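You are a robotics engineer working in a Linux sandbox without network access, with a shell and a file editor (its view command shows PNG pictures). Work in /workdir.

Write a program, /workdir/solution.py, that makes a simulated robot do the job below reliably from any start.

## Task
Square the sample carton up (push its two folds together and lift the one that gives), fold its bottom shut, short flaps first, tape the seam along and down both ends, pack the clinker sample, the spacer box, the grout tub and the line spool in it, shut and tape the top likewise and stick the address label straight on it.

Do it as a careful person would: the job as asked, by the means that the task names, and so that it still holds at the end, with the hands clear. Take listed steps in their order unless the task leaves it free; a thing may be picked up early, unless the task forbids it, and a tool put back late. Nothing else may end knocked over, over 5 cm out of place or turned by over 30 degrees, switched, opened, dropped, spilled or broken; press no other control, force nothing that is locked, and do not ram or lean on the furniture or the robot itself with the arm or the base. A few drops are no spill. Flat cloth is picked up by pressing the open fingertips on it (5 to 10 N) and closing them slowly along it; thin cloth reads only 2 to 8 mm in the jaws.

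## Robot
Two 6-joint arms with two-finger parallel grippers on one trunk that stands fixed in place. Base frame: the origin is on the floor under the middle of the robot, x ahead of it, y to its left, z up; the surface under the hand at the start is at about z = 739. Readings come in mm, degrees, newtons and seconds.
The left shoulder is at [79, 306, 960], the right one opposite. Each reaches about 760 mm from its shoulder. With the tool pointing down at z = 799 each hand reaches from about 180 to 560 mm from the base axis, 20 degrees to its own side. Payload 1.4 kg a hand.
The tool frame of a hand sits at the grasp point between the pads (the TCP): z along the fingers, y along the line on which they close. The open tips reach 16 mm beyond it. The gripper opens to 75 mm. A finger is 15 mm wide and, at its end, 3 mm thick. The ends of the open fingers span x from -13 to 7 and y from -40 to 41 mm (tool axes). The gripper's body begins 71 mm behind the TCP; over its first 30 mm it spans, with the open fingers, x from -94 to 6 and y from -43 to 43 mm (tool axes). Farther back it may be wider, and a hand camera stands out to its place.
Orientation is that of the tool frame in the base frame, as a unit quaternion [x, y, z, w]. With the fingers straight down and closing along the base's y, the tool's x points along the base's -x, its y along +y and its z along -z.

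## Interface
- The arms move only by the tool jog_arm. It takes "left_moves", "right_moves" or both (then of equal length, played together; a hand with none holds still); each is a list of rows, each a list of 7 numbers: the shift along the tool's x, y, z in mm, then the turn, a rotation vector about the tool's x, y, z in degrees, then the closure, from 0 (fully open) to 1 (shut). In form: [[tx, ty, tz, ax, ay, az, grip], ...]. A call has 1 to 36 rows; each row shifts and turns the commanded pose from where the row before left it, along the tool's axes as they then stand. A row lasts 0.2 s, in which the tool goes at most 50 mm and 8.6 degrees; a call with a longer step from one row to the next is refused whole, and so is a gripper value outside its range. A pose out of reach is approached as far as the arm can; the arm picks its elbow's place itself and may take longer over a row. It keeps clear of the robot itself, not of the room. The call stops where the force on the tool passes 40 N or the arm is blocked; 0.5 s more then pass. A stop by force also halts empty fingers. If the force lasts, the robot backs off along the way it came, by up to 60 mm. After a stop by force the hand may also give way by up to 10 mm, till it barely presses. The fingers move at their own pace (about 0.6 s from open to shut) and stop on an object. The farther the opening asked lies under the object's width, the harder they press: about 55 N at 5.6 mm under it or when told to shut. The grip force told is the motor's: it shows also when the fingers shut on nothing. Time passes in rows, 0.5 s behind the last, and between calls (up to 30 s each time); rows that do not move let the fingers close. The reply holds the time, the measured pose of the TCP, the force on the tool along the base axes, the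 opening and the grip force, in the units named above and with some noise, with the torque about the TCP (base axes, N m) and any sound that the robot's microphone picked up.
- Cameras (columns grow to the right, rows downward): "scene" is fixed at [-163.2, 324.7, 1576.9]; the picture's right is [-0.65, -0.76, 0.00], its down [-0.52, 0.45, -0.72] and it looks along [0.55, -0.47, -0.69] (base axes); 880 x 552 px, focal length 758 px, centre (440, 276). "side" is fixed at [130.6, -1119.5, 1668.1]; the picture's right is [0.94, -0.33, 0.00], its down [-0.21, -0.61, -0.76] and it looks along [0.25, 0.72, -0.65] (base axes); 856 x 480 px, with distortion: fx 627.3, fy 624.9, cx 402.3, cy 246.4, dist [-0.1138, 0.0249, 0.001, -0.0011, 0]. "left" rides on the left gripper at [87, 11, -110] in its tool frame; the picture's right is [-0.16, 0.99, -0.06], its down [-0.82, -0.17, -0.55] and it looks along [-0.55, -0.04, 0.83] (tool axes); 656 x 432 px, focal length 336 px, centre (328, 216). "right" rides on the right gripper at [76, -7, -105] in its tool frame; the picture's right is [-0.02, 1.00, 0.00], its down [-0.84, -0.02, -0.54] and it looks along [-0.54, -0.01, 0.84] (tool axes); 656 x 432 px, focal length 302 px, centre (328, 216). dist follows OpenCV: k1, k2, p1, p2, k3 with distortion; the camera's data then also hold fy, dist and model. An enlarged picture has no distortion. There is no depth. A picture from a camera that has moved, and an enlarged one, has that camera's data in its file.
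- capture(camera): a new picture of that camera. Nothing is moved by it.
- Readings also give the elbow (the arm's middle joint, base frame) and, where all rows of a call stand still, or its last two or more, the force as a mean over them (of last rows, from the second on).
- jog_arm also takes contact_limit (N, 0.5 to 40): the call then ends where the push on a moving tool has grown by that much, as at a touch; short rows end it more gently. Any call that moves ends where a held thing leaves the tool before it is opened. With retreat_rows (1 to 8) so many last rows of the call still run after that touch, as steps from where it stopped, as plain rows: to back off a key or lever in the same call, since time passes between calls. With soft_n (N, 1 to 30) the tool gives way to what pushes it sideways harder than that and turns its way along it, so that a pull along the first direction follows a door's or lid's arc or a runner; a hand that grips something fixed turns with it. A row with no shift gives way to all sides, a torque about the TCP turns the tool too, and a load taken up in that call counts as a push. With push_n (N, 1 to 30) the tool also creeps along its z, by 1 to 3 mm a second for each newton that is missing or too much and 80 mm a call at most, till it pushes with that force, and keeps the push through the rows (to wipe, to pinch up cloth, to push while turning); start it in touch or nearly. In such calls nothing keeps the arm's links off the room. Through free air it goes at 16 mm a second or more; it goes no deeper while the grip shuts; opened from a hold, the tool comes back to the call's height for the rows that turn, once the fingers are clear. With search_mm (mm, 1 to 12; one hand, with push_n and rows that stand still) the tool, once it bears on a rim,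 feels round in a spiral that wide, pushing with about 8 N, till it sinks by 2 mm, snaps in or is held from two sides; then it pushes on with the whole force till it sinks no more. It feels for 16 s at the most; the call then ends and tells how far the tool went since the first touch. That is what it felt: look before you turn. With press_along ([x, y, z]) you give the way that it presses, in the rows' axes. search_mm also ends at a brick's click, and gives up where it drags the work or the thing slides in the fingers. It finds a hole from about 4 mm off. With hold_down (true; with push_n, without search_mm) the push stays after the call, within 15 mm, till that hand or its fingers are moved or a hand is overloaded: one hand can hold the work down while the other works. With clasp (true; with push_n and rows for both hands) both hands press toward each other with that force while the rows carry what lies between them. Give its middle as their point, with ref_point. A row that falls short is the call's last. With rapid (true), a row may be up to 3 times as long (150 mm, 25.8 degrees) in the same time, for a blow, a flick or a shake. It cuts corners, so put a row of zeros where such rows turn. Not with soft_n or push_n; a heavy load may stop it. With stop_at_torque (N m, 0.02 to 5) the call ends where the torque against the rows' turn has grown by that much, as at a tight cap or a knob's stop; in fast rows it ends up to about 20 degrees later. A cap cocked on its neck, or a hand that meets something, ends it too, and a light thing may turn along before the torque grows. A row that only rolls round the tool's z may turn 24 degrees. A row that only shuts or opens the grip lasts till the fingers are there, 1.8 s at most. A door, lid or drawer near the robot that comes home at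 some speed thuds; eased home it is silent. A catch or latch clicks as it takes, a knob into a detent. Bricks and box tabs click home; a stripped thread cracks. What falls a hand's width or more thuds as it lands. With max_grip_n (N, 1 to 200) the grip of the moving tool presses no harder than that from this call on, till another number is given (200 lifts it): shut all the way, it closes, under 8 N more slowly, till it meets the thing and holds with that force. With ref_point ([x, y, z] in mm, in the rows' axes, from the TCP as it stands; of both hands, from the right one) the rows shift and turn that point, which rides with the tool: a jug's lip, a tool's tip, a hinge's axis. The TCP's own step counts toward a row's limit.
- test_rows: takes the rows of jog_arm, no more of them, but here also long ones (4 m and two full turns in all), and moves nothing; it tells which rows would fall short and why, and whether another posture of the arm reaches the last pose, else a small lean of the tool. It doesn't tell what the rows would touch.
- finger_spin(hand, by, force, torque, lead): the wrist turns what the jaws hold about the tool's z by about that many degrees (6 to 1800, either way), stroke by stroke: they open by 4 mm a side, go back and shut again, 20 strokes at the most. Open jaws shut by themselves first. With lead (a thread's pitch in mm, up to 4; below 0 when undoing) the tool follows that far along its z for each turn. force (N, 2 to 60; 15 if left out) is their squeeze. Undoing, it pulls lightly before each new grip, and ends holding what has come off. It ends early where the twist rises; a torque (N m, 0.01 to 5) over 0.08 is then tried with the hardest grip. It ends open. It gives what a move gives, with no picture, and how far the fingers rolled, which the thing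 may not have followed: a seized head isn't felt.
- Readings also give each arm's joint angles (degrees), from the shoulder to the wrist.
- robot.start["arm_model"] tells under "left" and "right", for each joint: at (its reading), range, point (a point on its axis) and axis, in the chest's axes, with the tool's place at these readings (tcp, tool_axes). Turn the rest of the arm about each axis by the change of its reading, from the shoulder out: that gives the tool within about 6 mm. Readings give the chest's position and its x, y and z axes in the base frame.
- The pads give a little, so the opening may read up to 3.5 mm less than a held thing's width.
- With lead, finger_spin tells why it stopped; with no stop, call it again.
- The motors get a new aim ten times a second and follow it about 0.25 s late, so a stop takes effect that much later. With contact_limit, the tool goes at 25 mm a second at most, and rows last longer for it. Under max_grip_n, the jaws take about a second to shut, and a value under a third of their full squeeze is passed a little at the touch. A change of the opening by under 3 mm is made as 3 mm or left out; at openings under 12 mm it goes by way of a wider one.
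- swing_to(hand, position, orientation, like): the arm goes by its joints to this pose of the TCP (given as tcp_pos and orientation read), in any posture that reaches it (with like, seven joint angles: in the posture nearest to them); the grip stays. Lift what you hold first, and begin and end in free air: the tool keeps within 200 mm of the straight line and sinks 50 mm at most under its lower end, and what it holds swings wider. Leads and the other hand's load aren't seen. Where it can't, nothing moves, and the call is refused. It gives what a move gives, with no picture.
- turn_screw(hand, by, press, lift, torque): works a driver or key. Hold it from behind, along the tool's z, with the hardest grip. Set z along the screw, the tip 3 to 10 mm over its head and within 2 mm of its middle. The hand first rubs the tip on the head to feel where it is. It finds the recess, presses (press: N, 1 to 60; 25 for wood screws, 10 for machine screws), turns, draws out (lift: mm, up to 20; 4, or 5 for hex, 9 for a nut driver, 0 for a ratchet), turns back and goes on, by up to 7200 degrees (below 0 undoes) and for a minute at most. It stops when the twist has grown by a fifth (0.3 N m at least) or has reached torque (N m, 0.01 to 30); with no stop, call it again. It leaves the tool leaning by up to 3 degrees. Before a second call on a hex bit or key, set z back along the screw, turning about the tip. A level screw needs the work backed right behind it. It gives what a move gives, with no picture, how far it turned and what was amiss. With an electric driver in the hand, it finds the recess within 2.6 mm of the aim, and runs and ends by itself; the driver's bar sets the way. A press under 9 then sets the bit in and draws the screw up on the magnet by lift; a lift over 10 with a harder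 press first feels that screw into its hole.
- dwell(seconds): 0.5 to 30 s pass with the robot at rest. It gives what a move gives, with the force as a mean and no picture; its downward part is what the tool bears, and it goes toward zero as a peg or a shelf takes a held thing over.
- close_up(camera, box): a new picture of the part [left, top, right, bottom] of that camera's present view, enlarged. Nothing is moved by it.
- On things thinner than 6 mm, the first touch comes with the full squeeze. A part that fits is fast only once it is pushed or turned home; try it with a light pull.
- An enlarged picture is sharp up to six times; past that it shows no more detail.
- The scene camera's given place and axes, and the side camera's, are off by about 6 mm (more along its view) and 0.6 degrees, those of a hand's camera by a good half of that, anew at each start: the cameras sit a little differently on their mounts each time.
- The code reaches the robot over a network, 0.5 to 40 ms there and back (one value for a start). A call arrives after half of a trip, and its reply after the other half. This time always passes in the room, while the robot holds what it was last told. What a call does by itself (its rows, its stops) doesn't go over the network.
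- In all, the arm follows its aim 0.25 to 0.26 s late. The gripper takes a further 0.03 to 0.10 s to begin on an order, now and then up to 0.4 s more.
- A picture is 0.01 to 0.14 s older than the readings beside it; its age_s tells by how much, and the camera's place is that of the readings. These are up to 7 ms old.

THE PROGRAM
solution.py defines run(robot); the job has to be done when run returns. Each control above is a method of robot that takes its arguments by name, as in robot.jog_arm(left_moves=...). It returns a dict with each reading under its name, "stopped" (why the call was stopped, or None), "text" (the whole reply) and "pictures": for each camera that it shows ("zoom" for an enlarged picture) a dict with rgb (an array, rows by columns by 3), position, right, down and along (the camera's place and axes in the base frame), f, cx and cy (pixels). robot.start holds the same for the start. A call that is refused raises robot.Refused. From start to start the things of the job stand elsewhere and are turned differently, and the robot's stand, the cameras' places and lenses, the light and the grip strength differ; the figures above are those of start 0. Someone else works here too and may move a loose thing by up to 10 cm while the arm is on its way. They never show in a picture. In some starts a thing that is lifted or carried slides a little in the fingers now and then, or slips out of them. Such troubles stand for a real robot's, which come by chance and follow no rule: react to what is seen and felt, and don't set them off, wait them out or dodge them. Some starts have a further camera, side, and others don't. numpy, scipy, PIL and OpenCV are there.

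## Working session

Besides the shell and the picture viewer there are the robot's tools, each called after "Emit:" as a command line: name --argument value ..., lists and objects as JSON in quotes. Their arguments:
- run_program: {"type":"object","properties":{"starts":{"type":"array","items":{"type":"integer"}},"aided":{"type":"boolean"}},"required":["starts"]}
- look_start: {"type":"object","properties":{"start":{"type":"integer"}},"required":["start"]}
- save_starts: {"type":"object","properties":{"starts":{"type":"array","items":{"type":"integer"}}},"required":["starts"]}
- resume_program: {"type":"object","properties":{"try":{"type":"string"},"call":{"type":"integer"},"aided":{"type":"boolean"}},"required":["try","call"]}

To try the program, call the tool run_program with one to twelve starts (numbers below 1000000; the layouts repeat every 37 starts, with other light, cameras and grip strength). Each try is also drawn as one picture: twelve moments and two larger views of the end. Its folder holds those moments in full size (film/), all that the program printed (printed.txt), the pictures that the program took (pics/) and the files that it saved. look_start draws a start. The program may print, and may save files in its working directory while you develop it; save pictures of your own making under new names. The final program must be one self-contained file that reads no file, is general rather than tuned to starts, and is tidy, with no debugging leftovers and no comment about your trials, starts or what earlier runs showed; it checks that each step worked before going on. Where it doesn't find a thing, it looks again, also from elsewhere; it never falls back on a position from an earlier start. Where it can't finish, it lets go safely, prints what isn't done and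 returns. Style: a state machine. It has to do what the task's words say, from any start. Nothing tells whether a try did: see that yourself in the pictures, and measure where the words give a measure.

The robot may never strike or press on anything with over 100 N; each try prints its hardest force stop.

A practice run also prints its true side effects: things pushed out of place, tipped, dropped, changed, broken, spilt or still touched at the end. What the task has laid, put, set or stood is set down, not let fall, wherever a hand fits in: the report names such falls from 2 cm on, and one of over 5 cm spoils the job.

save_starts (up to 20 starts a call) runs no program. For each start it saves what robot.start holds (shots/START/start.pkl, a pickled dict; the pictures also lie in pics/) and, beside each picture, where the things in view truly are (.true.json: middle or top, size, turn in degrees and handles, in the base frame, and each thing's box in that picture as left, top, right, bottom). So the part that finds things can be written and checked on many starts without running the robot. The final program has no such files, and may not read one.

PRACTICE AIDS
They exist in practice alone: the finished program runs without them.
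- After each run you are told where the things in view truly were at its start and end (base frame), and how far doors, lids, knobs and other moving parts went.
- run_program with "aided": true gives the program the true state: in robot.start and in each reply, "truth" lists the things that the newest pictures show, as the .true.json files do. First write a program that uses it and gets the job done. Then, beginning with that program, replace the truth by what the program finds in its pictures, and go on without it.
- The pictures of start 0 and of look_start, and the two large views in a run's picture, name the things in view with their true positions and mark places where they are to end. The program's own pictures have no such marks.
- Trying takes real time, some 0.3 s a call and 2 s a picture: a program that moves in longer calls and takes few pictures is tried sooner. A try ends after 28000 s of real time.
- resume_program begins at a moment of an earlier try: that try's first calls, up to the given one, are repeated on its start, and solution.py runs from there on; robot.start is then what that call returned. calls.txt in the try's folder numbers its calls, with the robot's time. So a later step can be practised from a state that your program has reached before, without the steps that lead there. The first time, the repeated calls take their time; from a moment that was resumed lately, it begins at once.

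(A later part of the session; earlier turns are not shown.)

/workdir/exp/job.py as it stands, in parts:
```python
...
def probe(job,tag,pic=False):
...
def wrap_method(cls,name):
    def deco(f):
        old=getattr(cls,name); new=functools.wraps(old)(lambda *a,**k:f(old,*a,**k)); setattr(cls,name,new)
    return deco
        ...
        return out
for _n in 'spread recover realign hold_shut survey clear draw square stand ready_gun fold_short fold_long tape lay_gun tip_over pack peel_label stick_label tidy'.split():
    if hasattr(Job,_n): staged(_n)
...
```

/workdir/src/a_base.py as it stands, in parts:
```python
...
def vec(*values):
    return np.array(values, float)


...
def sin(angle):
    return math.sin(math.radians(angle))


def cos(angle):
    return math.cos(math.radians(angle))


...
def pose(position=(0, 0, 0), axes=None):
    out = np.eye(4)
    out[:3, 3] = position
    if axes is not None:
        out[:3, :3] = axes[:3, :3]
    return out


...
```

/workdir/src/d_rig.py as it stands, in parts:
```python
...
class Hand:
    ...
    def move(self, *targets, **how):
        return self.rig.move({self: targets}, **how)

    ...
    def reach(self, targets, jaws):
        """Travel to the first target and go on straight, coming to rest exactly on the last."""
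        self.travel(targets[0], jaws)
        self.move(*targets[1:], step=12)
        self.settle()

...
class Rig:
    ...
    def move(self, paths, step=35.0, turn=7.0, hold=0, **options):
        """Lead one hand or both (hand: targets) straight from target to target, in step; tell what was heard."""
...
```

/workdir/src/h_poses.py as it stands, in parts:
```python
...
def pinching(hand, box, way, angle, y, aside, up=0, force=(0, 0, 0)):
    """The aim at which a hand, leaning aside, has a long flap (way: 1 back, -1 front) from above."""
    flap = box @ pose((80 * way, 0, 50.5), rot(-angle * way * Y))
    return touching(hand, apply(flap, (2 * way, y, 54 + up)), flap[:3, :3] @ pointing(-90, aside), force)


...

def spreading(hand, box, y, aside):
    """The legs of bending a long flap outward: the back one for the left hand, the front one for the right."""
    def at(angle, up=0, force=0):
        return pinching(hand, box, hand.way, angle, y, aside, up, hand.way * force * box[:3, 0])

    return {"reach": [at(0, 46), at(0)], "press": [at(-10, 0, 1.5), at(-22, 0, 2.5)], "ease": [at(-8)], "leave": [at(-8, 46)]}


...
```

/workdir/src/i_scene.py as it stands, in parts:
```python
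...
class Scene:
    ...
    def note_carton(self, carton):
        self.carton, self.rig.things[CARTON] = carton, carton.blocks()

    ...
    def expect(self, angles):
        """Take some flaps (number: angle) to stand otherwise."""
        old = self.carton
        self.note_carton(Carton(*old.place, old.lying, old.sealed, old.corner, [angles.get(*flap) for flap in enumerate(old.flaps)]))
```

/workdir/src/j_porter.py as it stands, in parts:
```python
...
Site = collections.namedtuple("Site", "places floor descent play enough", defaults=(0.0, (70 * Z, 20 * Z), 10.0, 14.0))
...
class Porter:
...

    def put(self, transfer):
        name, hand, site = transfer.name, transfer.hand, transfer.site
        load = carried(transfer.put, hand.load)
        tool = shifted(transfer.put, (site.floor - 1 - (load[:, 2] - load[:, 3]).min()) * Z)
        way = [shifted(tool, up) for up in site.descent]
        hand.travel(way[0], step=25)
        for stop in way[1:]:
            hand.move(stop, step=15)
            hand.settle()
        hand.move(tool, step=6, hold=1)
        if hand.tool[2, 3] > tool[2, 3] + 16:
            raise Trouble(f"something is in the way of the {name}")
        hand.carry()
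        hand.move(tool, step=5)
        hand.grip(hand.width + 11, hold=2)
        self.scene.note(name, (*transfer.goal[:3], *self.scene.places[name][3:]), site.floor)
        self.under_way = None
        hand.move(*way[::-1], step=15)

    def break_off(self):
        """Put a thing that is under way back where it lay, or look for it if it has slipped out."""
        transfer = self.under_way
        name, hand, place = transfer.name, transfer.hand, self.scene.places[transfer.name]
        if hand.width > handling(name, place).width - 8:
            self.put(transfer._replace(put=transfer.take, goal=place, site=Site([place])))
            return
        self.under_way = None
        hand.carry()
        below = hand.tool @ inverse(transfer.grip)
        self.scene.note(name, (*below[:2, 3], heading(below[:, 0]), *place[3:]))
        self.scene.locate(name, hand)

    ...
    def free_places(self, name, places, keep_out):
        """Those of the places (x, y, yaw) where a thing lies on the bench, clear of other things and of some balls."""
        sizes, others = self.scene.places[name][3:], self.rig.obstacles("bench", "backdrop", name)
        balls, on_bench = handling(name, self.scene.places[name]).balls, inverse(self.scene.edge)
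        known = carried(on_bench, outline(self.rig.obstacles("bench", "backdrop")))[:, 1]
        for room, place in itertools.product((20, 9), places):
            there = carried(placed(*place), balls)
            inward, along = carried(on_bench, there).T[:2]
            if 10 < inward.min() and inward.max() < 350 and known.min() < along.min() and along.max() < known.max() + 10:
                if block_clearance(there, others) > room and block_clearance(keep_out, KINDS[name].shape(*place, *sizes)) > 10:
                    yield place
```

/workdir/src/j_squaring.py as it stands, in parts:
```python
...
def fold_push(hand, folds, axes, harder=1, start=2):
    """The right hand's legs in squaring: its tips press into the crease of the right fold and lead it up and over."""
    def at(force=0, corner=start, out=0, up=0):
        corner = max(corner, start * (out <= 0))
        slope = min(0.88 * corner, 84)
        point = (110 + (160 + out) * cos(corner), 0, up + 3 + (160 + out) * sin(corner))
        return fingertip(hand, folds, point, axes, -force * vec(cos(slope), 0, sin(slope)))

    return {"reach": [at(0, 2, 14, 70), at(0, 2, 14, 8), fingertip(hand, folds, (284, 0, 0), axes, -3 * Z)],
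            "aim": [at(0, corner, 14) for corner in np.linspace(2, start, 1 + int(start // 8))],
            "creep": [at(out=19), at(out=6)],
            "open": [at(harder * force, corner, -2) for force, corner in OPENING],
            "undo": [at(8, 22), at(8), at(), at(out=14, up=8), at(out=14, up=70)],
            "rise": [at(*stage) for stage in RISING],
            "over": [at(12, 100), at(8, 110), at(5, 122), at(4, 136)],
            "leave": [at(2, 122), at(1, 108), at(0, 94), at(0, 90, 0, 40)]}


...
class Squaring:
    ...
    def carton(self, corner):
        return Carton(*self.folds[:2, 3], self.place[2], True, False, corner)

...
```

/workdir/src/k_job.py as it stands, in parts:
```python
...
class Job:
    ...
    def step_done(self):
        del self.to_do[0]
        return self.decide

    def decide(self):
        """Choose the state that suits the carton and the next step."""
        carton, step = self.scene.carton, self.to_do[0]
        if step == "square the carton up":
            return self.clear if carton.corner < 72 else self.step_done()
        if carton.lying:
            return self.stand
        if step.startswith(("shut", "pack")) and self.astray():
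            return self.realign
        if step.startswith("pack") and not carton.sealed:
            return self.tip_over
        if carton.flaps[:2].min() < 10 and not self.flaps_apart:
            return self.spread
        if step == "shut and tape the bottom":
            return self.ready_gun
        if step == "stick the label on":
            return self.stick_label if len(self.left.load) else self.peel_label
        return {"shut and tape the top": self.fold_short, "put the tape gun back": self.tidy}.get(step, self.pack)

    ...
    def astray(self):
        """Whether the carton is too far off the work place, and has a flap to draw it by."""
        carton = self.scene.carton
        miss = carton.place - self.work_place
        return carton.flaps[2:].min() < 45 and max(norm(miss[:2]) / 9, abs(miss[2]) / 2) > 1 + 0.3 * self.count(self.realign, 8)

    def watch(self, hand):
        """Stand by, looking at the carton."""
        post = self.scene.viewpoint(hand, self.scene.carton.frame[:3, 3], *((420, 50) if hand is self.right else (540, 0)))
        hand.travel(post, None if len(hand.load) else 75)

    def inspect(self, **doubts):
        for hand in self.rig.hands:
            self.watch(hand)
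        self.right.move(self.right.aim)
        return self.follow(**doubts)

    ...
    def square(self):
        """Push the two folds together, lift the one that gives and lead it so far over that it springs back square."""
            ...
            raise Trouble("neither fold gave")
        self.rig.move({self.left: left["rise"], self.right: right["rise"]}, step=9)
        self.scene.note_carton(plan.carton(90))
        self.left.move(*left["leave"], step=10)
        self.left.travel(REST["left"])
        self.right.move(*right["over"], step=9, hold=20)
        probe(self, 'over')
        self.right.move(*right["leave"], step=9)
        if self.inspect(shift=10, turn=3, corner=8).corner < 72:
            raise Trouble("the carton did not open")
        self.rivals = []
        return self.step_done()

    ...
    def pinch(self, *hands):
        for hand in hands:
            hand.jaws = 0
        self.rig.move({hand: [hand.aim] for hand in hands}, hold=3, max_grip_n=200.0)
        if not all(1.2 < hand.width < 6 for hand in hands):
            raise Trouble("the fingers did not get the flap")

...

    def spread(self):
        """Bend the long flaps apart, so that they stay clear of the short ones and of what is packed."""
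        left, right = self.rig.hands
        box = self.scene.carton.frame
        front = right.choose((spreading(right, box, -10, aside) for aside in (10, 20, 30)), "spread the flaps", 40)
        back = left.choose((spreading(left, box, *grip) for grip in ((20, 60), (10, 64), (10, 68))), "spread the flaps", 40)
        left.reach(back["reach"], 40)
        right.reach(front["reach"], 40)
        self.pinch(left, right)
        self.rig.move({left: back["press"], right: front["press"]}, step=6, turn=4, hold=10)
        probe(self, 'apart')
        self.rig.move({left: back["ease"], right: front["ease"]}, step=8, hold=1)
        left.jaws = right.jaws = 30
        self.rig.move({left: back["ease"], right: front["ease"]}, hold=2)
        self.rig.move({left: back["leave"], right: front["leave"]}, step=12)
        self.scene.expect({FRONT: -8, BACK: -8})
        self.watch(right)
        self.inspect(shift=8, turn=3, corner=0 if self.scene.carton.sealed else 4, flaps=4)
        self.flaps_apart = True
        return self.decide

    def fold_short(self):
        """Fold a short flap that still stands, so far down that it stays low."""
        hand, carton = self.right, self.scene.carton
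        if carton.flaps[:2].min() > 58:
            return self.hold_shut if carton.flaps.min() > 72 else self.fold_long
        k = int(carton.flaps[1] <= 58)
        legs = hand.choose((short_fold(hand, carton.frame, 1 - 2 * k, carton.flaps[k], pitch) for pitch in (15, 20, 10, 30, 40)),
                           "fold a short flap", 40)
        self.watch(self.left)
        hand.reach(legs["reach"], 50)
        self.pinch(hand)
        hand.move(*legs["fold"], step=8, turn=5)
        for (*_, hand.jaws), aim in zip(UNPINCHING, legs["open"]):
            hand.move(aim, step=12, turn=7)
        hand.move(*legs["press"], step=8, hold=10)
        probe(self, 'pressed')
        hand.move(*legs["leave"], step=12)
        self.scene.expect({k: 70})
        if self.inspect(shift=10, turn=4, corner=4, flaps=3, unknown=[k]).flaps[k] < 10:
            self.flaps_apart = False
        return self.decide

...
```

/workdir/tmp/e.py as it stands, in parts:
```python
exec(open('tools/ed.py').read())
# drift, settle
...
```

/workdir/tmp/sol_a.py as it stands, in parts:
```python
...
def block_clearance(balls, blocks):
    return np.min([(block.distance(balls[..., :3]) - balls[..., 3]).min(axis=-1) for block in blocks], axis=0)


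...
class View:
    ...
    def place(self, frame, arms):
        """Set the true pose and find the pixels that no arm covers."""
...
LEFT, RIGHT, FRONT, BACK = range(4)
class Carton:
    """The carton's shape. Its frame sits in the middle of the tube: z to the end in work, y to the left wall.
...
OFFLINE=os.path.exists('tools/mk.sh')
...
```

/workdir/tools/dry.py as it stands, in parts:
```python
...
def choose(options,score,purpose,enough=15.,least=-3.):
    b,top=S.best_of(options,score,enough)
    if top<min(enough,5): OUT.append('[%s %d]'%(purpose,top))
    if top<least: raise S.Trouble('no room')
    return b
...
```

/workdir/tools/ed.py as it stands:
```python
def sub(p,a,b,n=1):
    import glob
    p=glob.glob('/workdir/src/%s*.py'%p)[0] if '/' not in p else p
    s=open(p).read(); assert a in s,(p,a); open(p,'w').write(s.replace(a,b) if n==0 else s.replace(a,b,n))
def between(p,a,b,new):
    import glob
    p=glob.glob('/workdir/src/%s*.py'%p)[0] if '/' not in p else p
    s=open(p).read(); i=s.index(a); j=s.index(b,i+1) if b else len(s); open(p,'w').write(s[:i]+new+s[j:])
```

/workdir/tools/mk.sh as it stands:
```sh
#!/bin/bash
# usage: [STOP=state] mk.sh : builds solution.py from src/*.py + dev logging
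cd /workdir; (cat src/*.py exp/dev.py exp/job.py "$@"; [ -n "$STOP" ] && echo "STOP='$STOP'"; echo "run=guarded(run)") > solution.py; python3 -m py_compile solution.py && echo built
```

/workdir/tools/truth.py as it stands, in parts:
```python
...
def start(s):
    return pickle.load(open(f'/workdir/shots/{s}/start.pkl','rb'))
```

```bash
cd /workdir && cat > tmp/e1.py <<'E'
exec(open('tools/ed.py').read())
sub('j_s','slope = min(0.88 * corner, 84)','slope = np.interp(corner, (0, 92, 110, 122), (0, 81, 81, 69))')
sub('j_s','at(5, 122), at(4, 136)]','at(5, 122), at(5, 136)]')
sub('j_p','''                if block_clearance(there, others) > room and''','''                way_down = np.vstack([there + (0, 0, up, 0) for up in (0, 25, 50, 75)])
                if block_clearance(way_down, others) > room and''')
sub('j_p','''    def put(self, transfer):
''','''    def put(self, transfer, slack=16):
        """Set a thing down and let go, unless it comes to rest more than the slack above its place."""
''')
sub('j_p','tool[2, 3] + 16:','tool[2, 3] + slack:')
sub('j_p','goal=place, site=Site([place])))','goal=place, site=Site([place])), 42)')
between('h_','def spreading','UNPINCHING','''def spreading(hand, carton, y, aside):
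    """The legs of bending a long flap outward: the back one for the left hand, the front one for the right."""
    def at(angle, up=0, force=0):
        return pinching(hand, carton.frame, hand.way, angle, y, aside, up, hand.way * force * carton.frame[:3, 0])

    return {"reach": [at(0, 46), at(0)], "press": [at(-10, 0, 1.5), at(-22, 0, 2.5)], "ease": [at(-8)], "leave": [at(-8, 46)]}


def shearing(hand, carton, y, aside):
    """The legs of leading a skewed upright carton, by the same flaps, so far the other way that it springs back square."""
    def at(corner, up=0, force=0):
        box = carton.frame @ pose(80 * hand.way * vec(sin(corner) - 1, -cos(corner), 0) + 50 * min(cos(corner), 0) * Y)
        return pinching(hand, box, hand.way, 0, y, aside, up, hand.way * force * box[:3, :3] @ (cos(corner), sin(corner), 0))

    return {"reach": [at(carton.corner, 46), at(carton.corner)], "press": [at(corner, 0, 2.5) for corner in (90, 105, 120, 137)],
            "ease": [at(112, 0, 1), at(88)], "leave": [at(88, 46)]}


''')
between('k_','    def spread(self)','    def fold_short','''    def lead_long_flaps(self, way, purpose):
        """Pinch a long flap with each hand and lead both through the legs of a way."""
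        (left, right), carton = self.rig.hands, self.scene.carton
        grips = {left: ((20, 60), (10, 64), (10, 68), (50, 62)), right: ((-10, 10), (-10, 20), (-10, 30), (-40, 20))}
        legs = {hand: hand.choose((way(hand, carton, *grip) for grip in grips[hand]), purpose, 40) for hand in grips}

        def both(leg):
            return {hand: legs[hand][leg] for hand in legs}

        for hand in legs:
            hand.reach(legs[hand]["reach"], 40)
        self.pinch(left, right)
        self.rig.move(both("press"), step=6, turn=4, hold=14)
        probe(self, 'apart')
        self.rig.move(both("ease"), step=8, hold=1)
        left.jaws = right.jaws = 30
        self.rig.move({hand: [hand.aim] for hand in legs}, hold=2)
        self.rig.move(both("leave"), step=12)

    def true_up(self):
        """Square up an upright carton that has sprung back too far."""
        self.lead_long_flaps(shearing, "true the carton up")
        self.scene.note_carton(Carton(*self.scene.carton.place, False, False, 86))
        self.watch(self.right)
        self.inspect(shift=10, turn=5, corner=8, flaps=4)
        return self.decide

    def spread(self):
        """Bend the long flaps apart, so that they stay clear of the short ones and of what is packed."""
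        self.lead_long_flaps(spreading, "spread the flaps")
        self.scene.expect({FRONT: -8, BACK: -8})
        self.watch(self.right)
        self.inspect(shift=8, turn=3, corner=0 if self.scene.carton.sealed else 4, flaps=4)
        self.flaps_apart = True
        return self.decide

''')
sub('k_','return self.clear if carton.corner < 72 else self.step_done()','return self.clear if carton.corner < 42 else self.step_done()')
sub('k_','''        if step.startswith(("shut", "pack")) and self.astray():''','''        if carton.corner < 76 and not carton.sealed and carton.flaps.max() < 20:
            return self.true_up
        if step.startswith(("shut", "pack")) and self.astray():''')
sub('k_','corner=8).corner < 72:','corner=8, rivals=self.rivals[3:6]).corner < 42:')
sub('exp/job.py',"'spread recover","'true_up spread recover")
E
python3 tmp/e1.py; cat > exp/weak.py <<'E'

_fp=fold_push
def fold_push(hand,folds,axes,harder=1,start=2):
    legs=_fp(hand,folds,axes,harder,start); n=2 if hand.rig.robot.start['right_tcp_pos'][1]%2<1 else 3
    legs['over']=legs['over'][:n]; legs['leave']=legs['leave'][4-n:]
    return legs
if OFFLINE:
    @wrap_method(Job,'square')
    def _(old,self):
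        out=old(self); self.scene.note_carton(self.squaring.carton(float(os.environ['WC']))); return out
E
STOP=fold_short tools/mk.sh exp/weak.py; for w in 45 70; do WC=$w python3 -u tools/dry.py 13 14 7 23 20 21; done
```

```text
built
13 n103 13s W0 sq 0/35/0 0/16/-36 R:gun/0
14 n120 8s W0 sq 0/35/0 0/16/-24 L:sam R:gun/0
7 n116 31s W2 (-1 -12 5) sq 0/35/0 0/16/-24 R:gun/25
23 n102 20s W1 sq 0/35/0 0/16/0 R:gun/15
20 n152 64s W1 (-29 20 -6) L:tub L:sam sq 0/62/0 0/16/-24 R:gun/0
21 n114 72s W1 (1 -18 8) R:gun/0 sq 0/35/0 0/16/-24
13 n103 7s W0 sq 0/35/0 0/16/-36 R:gun/0
14 n120 6s W0 sq 0/35/0 0/16/-24 L:sam R:gun/0
7 n116 29s W2 (-1 -12 5) sq 0/35/0 0/16/-24 R:gun/25
23 n103 10s W1 sq 0/35/0 0/16/0 R:gun/15
20 n153 17s W1 (-29 20 -6) L:tub L:sam sq 0/62/0 0/16/-24 R:gun/0
21 n115 14s W1 (1 -18 8) R:gun/0 sq 0/35/0 0/16/-24
```

```bash
cd /workdir && WC=50 python3 -u tools/dry.py -v 13 | grep -E '^[0-9]+ [A-Z]' | tr '\n' ' '; cat > exp/weak.py <<'E'

_fp=fold_push
def fold_push(hand,folds,axes,harder=1,start=2):
    legs=_fp(hand,folds,axes,harder,start); n=min(4,2+int(hand.rig.robot.start['right_tcp_pos'][1]%6))
    legs['over']=legs['over'][:n]; legs['leave']=legs['leave'][4-n:]
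    return legs
E
tools/mk.sh exp/weak.py
```

```text
0 CLEAR 0 SQUARE 33 STAND 51 TRUE_UP 70 SPREAD 88 READY_GUN 103 READY_GUN built
```

Emit:
run_program --starts '[22,23,24,25,26,27,28,29,31,32,33,34]' --aided true

```text
start 22: the program ran to its end; ended at 711 s after 605 calls; force stops 0; side effects: none; picture: runs/092_start22/film.png
truly, at the start (base frame, mm): sample carton middle [459.0, -255.0, 737.0], turned -131.0 degrees; clinker sample middle [288.0, 45.0, 747.0], turned 85.0 degrees; sample carton inside top [426.0, -225.0, 818.0], turned -131.0 degrees; spacer box middle [364.0, 7.0, 753.0], turned -84.0 degrees; grout tub middle [398.0, 148.0, 754.0], turned 155.0 degrees; line spool middle [261.0, 175.0, 752.0], turned -116.0 degrees; address label middle [494.0, 32.0, 810.0], turned -112.0 degrees; sample carton front bottom flap middle [390.0, -195.0, 737.0], turned to 0.0 degrees (shut 90.0, open 0.0); sample carton left bottom flap middle [413.0, -175.0, 743.0], turned to 0.0 degrees (shut 90.0, open 0.0); sample carton back bottom flap middle [285.0, -316.0, 746.0], turned to 0.0 degrees (shut 90.0, open 0.0); sample carton left wall middle [479.0, -232.0, 743.0], turned to 2.0 degrees (shut 90.0, open 0.0); sample carton right bottom flap middle [269.0, -341.0, 739.0], turned to -0.0 degrees (shut 90.0, open 0.0); sample carton back wall middle [354.0, -375.0, 746.0], turned to 178.0 degrees (shut 90.0, open 0.0); sample carton right wall middle [335.0, -398.0, 739.0], turned to 2.0 degrees (shut 90.0, open 0.0); sample carton left top flap middle [545.0, -289.0, 743.0], turned to 0.0 degrees (shut 90.0, open 0.0); sample carton front top flap middle [528.0, -315.0, 737.0], turned to 0.0 degrees (shut 90.0, open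 0.0)
truly, at the end (base frame, mm): sample carton middle [495.0, -175.0, 737.0], turned -117.0 degrees; clinker sample middle [288.0, 45.0, 747.0], turned 85.0 degrees; sample carton inside top [456.0, -155.0, 818.0], turned -117.0 degrees; spacer box middle [413.0, 57.0, 753.0], turned -85.0 degrees; grout tub middle [398.0, 148.0, 754.0], turned 155.0 degrees; line spool middle [261.0, 175.0, 752.0], turned -116.0 degrees; address label middle [493.0, 32.0, 810.0], turned -114.0 degrees; sample carton right bottom flap middle [335.0, -296.0, 776.0], turned to -0.0 degrees (shut 90.0, open 0.0); sample carton back bottom flap middle [351.0, -257.0, 820.0], turned to 0.0 degrees (shut 90.0, open 0.0); sample carton right wall middle [413.0, -336.0, 777.0], turned to 29.7 degrees (shut 90.0, open 0.0); crayon pack middle [445.0, 266.0, 746.0], turned 14.0 degrees; sample carton back wall middle [432.0, -299.0, 820.0], turned to 150.3 degrees (shut 90.0, open 0.0); red tape gun middle [417.0, -648.0, 764.0], turned -2.0 degrees; sample carton right top flap middle [491.0, -375.0, 776.0], turned to -0.0 degrees (shut 90.0, open 0.0); sample carton back top flap middle [514.0, -340.0, 820.0], turned to 0.1 degrees (shut 90.0, open 0.0); spare tape roll middle [449.0, -775.0, 759.0], turned -89.0 degrees
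truly, parts that move: sample carton front bottom flap turns from 90 (shut) to 0 (open) degrees: 0 at the start, 0 to 0.9 on the way, 0.9 at the end; sample carton left bottom flap turns from 90 (shut) to 0 (open) degrees: 0 at the start, 0 to 0.4 on the way, 0.4 at the end; sample carton back bottom flap turns from 90 (shut) to 0 (open) degrees: 0 at the start, 0 to 0 on the way, 0 at the end; sample carton left wall turns from 90 (shut) to 0 (open) degrees: 2 at the start, 2 to 85.7 on the way, 29.7 at the end; sample carton right bottom flap turns from 90 (shut) to 0 (open) degrees: -0 at the start, -0 to -0 on the way, -0 at the end; sample carton back wall turns from 90 (shut) to 0 (open) degrees: 178 at the start, 94.3 to 178 on the way, 150.3 at the end; sample carton right wall turns from 90 (shut) to 0 (open) degrees: 2 at the start, 2 to 85.7 on the way, 29.7 at the end; sample carton left top flap turns from 90 (shut) to 0 (open) degrees: 0 at the start, 0 to 0.1 on the way, 0.1 at the end

start 23: the program ran to its end; ended at 580 s after 602 calls; force stops 0; side effects: none; picture: runs/092_start23/film.png
truly, at the start (base frame, mm): sample carton middle [434.0, -96.0, 751.0], turned -84.0 degrees; clinker sample middle [366.0, 97.0, 761.0], turned 67.0 degrees; sample carton inside top [390.0, -100.0, 832.0], turned -84.0 degrees; spacer box middle [455.0, 182.0, 767.0], turned -148.0 degrees; grout tub middle [386.0, 288.0, 767.0], turned 45.0 degrees; line spool middle [625.0, 12.0, 767.0], turned -45.0 degrees; address label middle [585.0, 139.0, 824.0], turned -85.0 degrees; sample carton left bottom flap middle [344.0, -75.0, 757.0], turned to 0.0 degrees (shut 90.0, open 0.0); sample carton front bottom flap middle [343.0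, -105.0, 751.0], turned to 0.0 degrees (shut 90.0, open 0.0); sample carton left wall middle [431.0, -66.0, 757.0], turned to 2.0 degrees (shut 90.0, open 0.0); sample carton back bottom flap middle [359.0, -264.0, 760.0], turned to 0.0 degrees (shut 90.0, open 0.0); sample carton left top flap middle [518.0, -58.0, 757.0], turned to 0.0 degrees (shut 90.0, open 0.0); sample carton back wall middle [450.0, -255.0, 760.0], turned to 178.0 degrees (shut 90.0, open 0.0); sample carton front top flap middle [525.0, -87.0, 751.0], turned to 0.0 degrees (shut 90.0, open 0.0); sample carton right bottom flap middle [366.0, -294.0, 753.0], turned to -0.0 degrees (shut 90.0, open 0.0); sample carton right wall middle [453.0, -285.0, 753.0], turned to 2.0 degrees (shut 90.0, open 0.0)
truly, at the end (base frame, mm): 
truly, parts that move: sample carton left bottom flap turns from 90 (shut) to 0 (open) degrees: 0 at the start, -0.2 to 126.5 on the way, 70.4 at the end; sample carton front bottom flap turns from 90 (shut) to 0 (open) degrees: 0 at the start, -21 to 0.6 on the way, -8 at the end; sample carton left wall turns from 90 (shut) to 0 (open) degrees: 2 at the start, 2 to 135 on the way, 87.7 at the end; sample carton back bottom flap turns from 90 (shut) to 0 (open) degrees: 0 at the start, -20.3 to 8 on the way, -8 at the end; sample carton left top flap turns from 90 (shut) to 0 (open) degrees: 0 at the start, 0 to 1.3 on the way, 1.3 at the end; sample carton back wall turns from 90 (shut) to 0 (open) degrees: 178 at the start, 45 to 178 on the way, 92.3 at the end; sample carton front top flap turns from 90 (shut) to 0 (open) degrees: 0 at the start, -0.4 to 1.6 on the way, 0.8 at the end; sample carton right bottom flap turns from 90 (shut) to 0 (open) degrees: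 -0 at the start, -0 to 124.9 on the way, 69.4 at the end

start 24: the program ran to its end; ended at 735 s after 712 calls; force stops 0; side effects: none; picture: runs/092_start24/film.png
truly, at the start (base frame, mm): sample carton middle [484.0, -286.0, 749.0], turned -76.0 degrees; clinker sample middle [445.0, -102.0, 759.0], turned -145.0 degrees; sample carton inside top [441.0, -297.0, 831.0], turned -76.0 degrees; spacer box middle [577.0, -12.0, 764.0], turned -16.0 degrees; grout tub middle [637.0, 54.0, 767.0], turned 133.0 degrees; line spool middle [471.0, 38.0, 764.0], turned -10.0 degrees; address label middle [689.0, -52.0, 822.0], turned -90.0 degrees; sample carton left bottom flap middle [392.0, -279.0, 756.0], turned to 0.0 degrees (shut 90.0, open 0.0); sample carton front bottom flap middle [395.0, -309.0, 749.0], turned to 0.0 degrees (shut 90.0, open 0.0); sample carton left wall middle [476.0, -257.0, 756.0], turned to 2.0 degrees (shut 90.0, open 0.0); sample carton back bottom flap middle [434.0, -464.0, 758.0], turned to 0.0 degrees (shut 90.0, open 0.0); sample carton right bottom flap middle [446.0, -492.0, 752.0], turned to -0.0 degrees (shut 90.0, open 0.0); sample carton left top flap middle [561.0, -236.0, 756.0], turned to 0.0 degrees (shut 90.0, open 0.0); sample carton back wall middle [523.0, -441.0, 758.0], turned to 178.0 degrees (shut 90.0, open 0.0); sample carton front top flap middle [572.0, -264.0, 749.0], turned to 0.0 degrees (shut 90.0, open 0.0); sample carton right wall middle [530.0, -471.0, 752.0], turned to 2.0 degrees (shut 90.0, open 0.0)
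truly, at the end (base frame, mm): sample carton middle [420.0, -244.0, 879.0], turned -53.0 degrees; clinker sample middle [433.0, 130.0, 759.0], turned -120.0 degrees; sample carton inside top [486.0, -195.0, 923.0], turned -53.0 degrees; spacer box middle [577.0, -12.0, 764.0], turned -16.0 degrees; grout tub middle [637.0, 54.0, 767.0], turned 133.0 degrees; line spool middle [471.0, 38.0, 764.0], turned -10.0 degrees; address label middle [689.0, -52.0, 822.0], turned -90.0 degrees; sample carton front bottom flap middle [415.0, -248.0, 970.0], turned to -8.8 degrees (shut 90.0, open 0.0); sample carton front top flap middle [421.0, -244.0, 787.0], turned to 1.0 degrees (shut 90.0, open 0.0); red tape gun middle [474.0, -653.0, 776.0], turned 22.0 degrees; sample carton right bottom flap middle [533.0, -256.0, 940.0], turned to 69.4 degrees (shut 90.0, open 0.0); sample carton right wall middle [555.0, -287.0, 879.0], turned to 87.6 degrees (shut 90.0, open 0.0); sample carton left bottom flap middle [442.0, -140.0, 939.0], turned to 70.8 degrees (shut 90.0, open 0.0); sample carton right top flap middle [554.0, -287.0, 791.0], turned to 0.5 degrees (shut 90.0, open 0.0); sample carton left wall middle [420.0, -108.0, 879.0], turned to 87.6 degrees (shut 90.0, open 0.0)
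truly, parts that move: sample carton left bottom flap turns from 90 (shut) to 0 (open) degrees: 0 at the start, 0 to 126.9 on the way, 70.8 at the end; sample carton front bottom flap turns from 90 (shut) to 0 (open) degrees: 0 at the start, -21.5 to 0.8 on the way, -8.8 at the end; sample carton left wall turns from 90 (shut) to 0 (open) degrees: 2 at the start, 2 to 135 on the way, 87.6 at the end; sample carton back bottom flap turns from 90 (shut) to 0 (open) degrees: 0 at the start, -20.6 to 6.9 on the way, -8 at the end; sample carton right bottom flap turns from 90 (shut) to 0 (open) degrees: -0 at the start, -1 to 125 on the way, 69.4 at the end; sample carton left top flap turns from 90 (shut) to 0 (open) degrees: 0 at the start, -0.7 to 0 on the way, -0.7 at the end; sample carton back wall turns from 90 (shut) to 0 (open) degrees: 178 at the start, 45 to 178 on the way, 92.4 at the end; sample carton front top flap turns from 90 (shut) to 0 (open) degrees: 0 at the start, 0 to 2 on the way, 1 at the end

start 25: the program ran to its end; ended at 868 s after 786 calls; force stops 0; side effects: parcel gun is still touched; picture: runs/092_start25/film.png
truly, at the start (base frame, mm): sample carton middle [423.0, -55.0, 737.0], turned -79.0 degrees; clinker sample middle [263.0, 152.0, 748.0], turned 60.0 degrees; sample carton inside top [379.0, -64.0, 819.0], turned -79.0 degrees; spacer box middle [350.0, 330.0, 753.0], turned 122.0 degrees; grout tub middle [431.0, 251.0, 755.0], turned 27.0 degrees; line spool middle [434.0, 102.0, 754.0], turned 155.0 degrees; address label middle [530.0, 189.0, 811.0], turned -85.0 degrees; sample carton left bottom flap middle [332.0, -42.0, 744.0], turned to 0.0 degrees (shut 90.0, open 0.0); sample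 carton front bottom flap middle [334.0, -73.0, 737.0], turned to 0.0 degrees (shut 90.0, open 0.0); sample carton left wall middle [417.0, -26.0, 744.0], turned to 2.0 degrees (shut 90.0, open 0.0); sample carton back bottom flap middle [364.0, -230.0, 747.0], turned to 0.0 degrees (shut 90.0, open 0.0); sample carton back wall middle [454.0, -212.0, 747.0], turned to 178.0 degrees (shut 90.0, open 0.0); sample carton right bottom flap middle [374.0, -258.0, 740.0], turned to -0.0 degrees (shut 90.0, open 0.0); sample carton left top flap middle [503.0, -9.0, 744.0], turned to 0.0 degrees (shut 90.0, open 0.0); sample carton right wall middle [460.0, -242.0, 740.0], turned to 2.0 degrees (shut 90.0, open 0.0); sample carton front top flap middle [513.0, -38.0, 737.0], turned to 0.0 degrees (shut 90.0, open 0.0)
truly, at the end (base frame, mm): sample carton middle [347.0, -82.0, 867.0], turned -83.0 degrees; clinker sample middle [263.0, 152.0, 748.0], turned 60.0 degrees; sample carton inside top [428.0, -72.0, 912.0], turned -83.0 degrees; spacer box middle [350.0, 330.0, 753.0], turned 122.0 degrees; grout tub middle [431.0, 251.0, 755.0], turned 27.0 degrees; line spool middle [434.0, 103.0, 754.0], turned 155.0 degrees; address label middle [530.0, 189.0, 811.0], turned -85.0 degrees; red tape gun middle [462.0, -342.0, 991.0], turned 91.0 degrees; sample carton left bottom flap middle [420.0, 1.0, 914.0], turned to 90.0 degrees (shut 90.0, open 0.0); sample carton left wall middle [414.0, 41.0, 867.0], turned to 91.8 degrees (shut 90.0, open 0.0); sample carton back bottom flap middle [468.0, -62.0, 917.0], turned to 90.3 degrees (shut 90.0, open 0.0); sample carton front bottom flap middle [387.0, -77.0, 917.0], turned to 90.3 degrees (shut 90.0, open 0.0); sample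 carton back wall middle [509.0, -57.0, 867.0], turned to 88.2 degrees (shut 90.0, open 0.0); sample carton left top flap middle [414.0, 41.0, 780.0], turned to 0.3 degrees (shut 90.0, open 0.0); sample carton right wall middle [442.0, -181.0, 867.0], turned to 91.8 degrees (shut 90.0, open 0.0); sample carton front top flap middle [347.0, -82.0, 776.0], turned to 0.0 degrees (shut 90.0, open 0.0)
truly, parts that move: sample carton left bottom flap turns from 90 (shut) to 0 (open) degrees: 0 at the start, 0 to 127.8 on the way, 90 at the end; sample carton front bottom flap turns from 90 (shut) to 0 (open) degrees: 0 at the start, -21.3 to 90.3 on the way, 90.3 at the end; sample carton left wall turns from 90 (shut) to 0 (open) degrees: 2 at the start, 2 to 135 on the way, 91.8 at the end; sample carton back bottom flap turns from 90 (shut) to 0 (open) degrees: 0 at the start, -20.5 to 90.3 on the way, 90.3 at the end; sample carton back wall turns from 90 (shut) to 0 (open) degrees: 178 at the start, 45 to 178 on the way, 88.2 at the end; sample carton right bottom flap turns from 90 (shut) to 0 (open) degrees: -0 at the start, -0 to 125.7 on the way, 90 at the end; sample carton left top flap turns from 90 (shut) to 0 (open) degrees: 0 at the start, 0 to 0.3 on the way, 0.3 at the end; sample carton right wall turns from 90 (shut) to 0 (open) degrees: 2 at the start, 2 to 135 on the way, 91.8 at the end

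start 26: the program ran to its end; ended at 1806 s after 1640 calls; force stops 0; side effects: none; picture: runs/092_start26/film.png
truly, at the start (base frame, mm): sample carton middle [384.0, -142.0, 739.0], turned -71.0 degrees; clinker sample middle [303.0, 86.0, 751.0], turned -57.0 degrees; sample carton inside top [342.0, -156.0, 821.0], turned -71.0 degrees; spacer box middle [436.0, 88.0, 755.0], turned -129.0 degrees; grout tub middle [257.0, 330.0, 757.0], turned -60.0 degrees; line spool middle [317.0, 226.0, 755.0], turned -159.0 degrees; address label middle [447.0, 218.0, 813.0], turned -85.0 degrees; sample carton left bottom flap middle [292.0, -141.0, 746.0], turned to 0.0 degrees (shut 90.0, open 0.0); sample carton front bottom flap middle [298.0, -171.0, 739.0], turned to 0.0 degrees (shut 90.0, open 0.0); sample carton left wall middle [375.0, -114.0, 746.0], turned to 2.0 degrees (shut 90.0, open 0.0); label feeder middle [473.0, 220.0, 775.0], turned -85.0 degrees; sample carton left top flap middle [458.0, -86.0, 746.0], turned to 0.0 degrees (shut 90.0, open 0.0); sample carton back bottom flap middle [349.0, -323.0, 749.0], turned to 0.0 degrees (shut 90.0, open 0.0); sample carton front top flap middle [471.0, -113.0, 739.0], turned to 0.0 degrees (shut 90.0, open 0.0); sample carton back wall middle [435.0, -294.0, 749.0], turned to 178.0 degrees (shut 90.0, open 0.0); sample carton right bottom flap middle [362.0, -350.0, 742.0], turned to -0.0 degrees (shut 90.0, open 0.0)
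truly, at the end (base frame, mm): sample carton middle [559.0, -158.0, 790.0], turned -54.0 degrees; clinker sample middle [457.0, -201.0, 758.0], turned -56.0 degrees; sample carton inside top [492.0, -205.0, 745.0], turned -54.0 degrees; spacer box middle [527.0, -186.0, 762.0], turned -54.0 degrees; grout tub middle [515.0, -264.0, 764.0], turned 156.0 degrees; line spool middle [488.0, -125.0, 762.0], turned -125.0 degrees; address label middle [459.0, -225.0, 843.0], turned -145.0 degrees; crayon pack middle [480.0, 346.0, 748.0], turned 1.0 degrees; red tape gun middle [457.0, -484.0, 766.0], turned 10.0 degrees; label feeder middle [473.0, 220.0, 775.0], turned -85.0 degrees; sample carton back wall middle [423.0, -249.0, 790.0], turned to 88.6 degrees (shut 90.0, open 0.0); sample carton back top flap middle [456.0, -226.0, 840.0], turned to 90.2 degrees (shut 90.0, open 0.0); sample carton right top flap middle [533.0, -261.0, 837.0], turned to 89.9 degrees (shut 90.0, open 0.0); spare tape roll middle [520.0, -698.0, 762.0], turned -86.0 degrees; sample carton back bottom flap middle [456.0, -226.0, 739.0], turned to 90.0 degrees (shut 90.0, open 0.0); sample carton right wall middle [556.0, -295.0, 790.0], turned to 91.4 degrees (shut 90.0, open 0.0)
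truly, parts that move: sample carton left bottom flap turns from 90 (shut) to 0 (open) degrees: 0 at the start, -1.1 to 126.2 on the way, 89.7 at the end; sample carton front bottom flap turns from 90 (shut) to 0 (open) degrees: 0 at the start, -21.2 to 90.3 on the way, 90 at the end; sample carton left wall turns from 90 (shut) to 0 (open) degrees: 2 at the start, 2 to 135 on the way, 91.4 at the end; sample carton left top flap turns from 90 (shut) to 0 (open) degrees: 0 at the start, -2.9 to 123.5 on the way, 89.9 at the end; sample carton back bottom flap turns from 90 (shut) to 0 (open) degrees: 0 at the start, -20.9 to 90.3 on the way, 90 at the end; sample carton front top flap turns from 90 (shut) to 0 (open) degrees: 0 at the start, -20.9 to 90.3 on the way, 90.2 at the end; sample carton back wall turns from 90 (shut) to 0 (open) degrees: 178 at the start, 45 to 178 on the way, 88.6 at the end; sample carton right bottom flap turns from 90 (shut) to 0 (open) degrees: -0 at the start, -2.8 to 126 on the way, 89.7 at the end

start 27: the program ran to its end; ended at 1930 s after 1744 calls; force stops 0; side effects: none; picture: runs/092_start27/film.png
truly, at the start (base frame, mm): sample carton middle [401.0, -53.0, 749.0], turned -75.0 degrees; clinker sample middle [248.0, 153.0, 760.0], turned 96.0 degrees; sample carton inside top [358.0, -65.0, 831.0], turned -75.0 degrees; spacer box middle [386.0, 200.0, 764.0], turned -82.0 degrees; grout tub middle [277.0, 256.0, 766.0], turned -127.0 degrees; line spool middle [379.0, 309.0, 767.0], turned -94.0 degrees; address label middle [495.0, 177.0, 822.0], turned -70.0 degrees; sample carton left bottom flap middle [309.0, -47.0, 756.0], turned to 0.0 degrees (shut 90.0, open 0.0); sample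 carton front bottom flap middle [313.0, -77.0, 749.0], turned to 0.0 degrees (shut 90.0, open 0.0); sample carton left wall middle [393.0, -24.0, 756.0], turned to 2.0 degrees (shut 90.0, open 0.0); sample carton back bottom flap middle [354.0, -231.0, 759.0], turned to 0.0 degrees (shut 90.0, open 0.0); sample carton back wall middle [442.0, -207.0, 759.0], turned to 178.0 degrees (shut 90.0, open 0.0); sample carton left top flap middle [478.0, -1.0, 756.0], turned to 0.0 degrees (shut 90.0, open 0.0); sample carton front top flap middle [489.0, -29.0, 749.0], turned to 0.0 degrees (shut 90.0, open 0.0); crayon pack middle [424.0, 409.0, 758.0], turned -32.0 degrees; sample carton back top flap middle [531.0, -184.0, 759.0], turned to 0.0 degrees (shut 90.0, open 0.0)
truly, at the end (base frame, mm): sample carton middle [566.0, -158.0, 800.0], turned -55.0 degrees; clinker sample middle [465.0, -200.0, 767.0], turned 122.0 degrees; sample carton inside top [499.0, -205.0, 755.0], turned -55.0 degrees; spacer box middle [530.0, -181.0, 772.0], turned 127.0 degrees; address label middle [467.0, -222.0, 852.0], turned -145.0 degrees; crayon pack middle [424.0, 409.0, 758.0], turned -32.0 degrees; red tape gun middle [447.0, -444.0, 776.0], turned -13.0 degrees; sample carton back wall middle [429.0, -247.0, 800.0], turned to 87.9 degrees (shut 90.0, open 0.0); spare tape roll middle [509.0, -617.0, 771.0], turned -83.0 degrees; label feeder middle [519.0, 186.0, 785.0], turned -70.0 degrees; sample carton back top flap middle [462.0, -224.0, 850.0], turned to 90.2 degrees (shut 90.0, open 0.0); sample carton right top flap middle [539.0, -260.0, 847.0], turned to 89.9 degrees (shut 90.0, open 0.0); sample carton back bottom flap middle [462.0, -224.0, 749.0], turned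 to 90.0 degrees (shut 90.0, open 0.0); sample carton right wall middle [561.0, -294.0, 800.0], turned to 92.1 degrees (shut 90.0, open 0.0); sample carton left top flap middle [455.0, -145.0, 847.0], turned to 89.9 degrees (shut 90.0, open 0.0)
truly, parts that move: sample carton left bottom flap turns from 90 (shut) to 0 (open) degrees: 0 at the start, -0.4 to 126.4 on the way, 89.7 at the end; sample carton front bottom flap turns from 90 (shut) to 0 (open) degrees: 0 at the start, -21.3 to 90.3 on the way, 90 at the end; sample carton left wall turns from 90 (shut) to 0 (open) degrees: 2 at the start, 2 to 135 on the way, 92.1 at the end; sample carton back bottom flap turns from 90 (shut) to 0 (open) degrees: 0 at the start, -20.6 to 90.3 on the way, 90 at the end; sample carton back wall turns from 90 (shut) to 0 (open) degrees: 178 at the start, 45 to 178 on the way, 87.9 at the end; sample carton left top flap turns from 90 (shut) to 0 (open) degrees: 0 at the start, 0 to 122.1 on the way, 89.9 at the end; sample carton front top flap turns from 90 (shut) to 0 (open) degrees: 0 at the start, -20.8 to 90.3 on the way, 90.2 at the end; sample carton back top flap turns from 90 (shut) to 0 (open) degrees: 0 at the start, -20.8 to 90.3 on the way, 90.2 at the end

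start 28: the program ran to its end; ended at 1661 s after 1489 calls; force stops 0; side effects: none; picture: runs/092_start28/film.png
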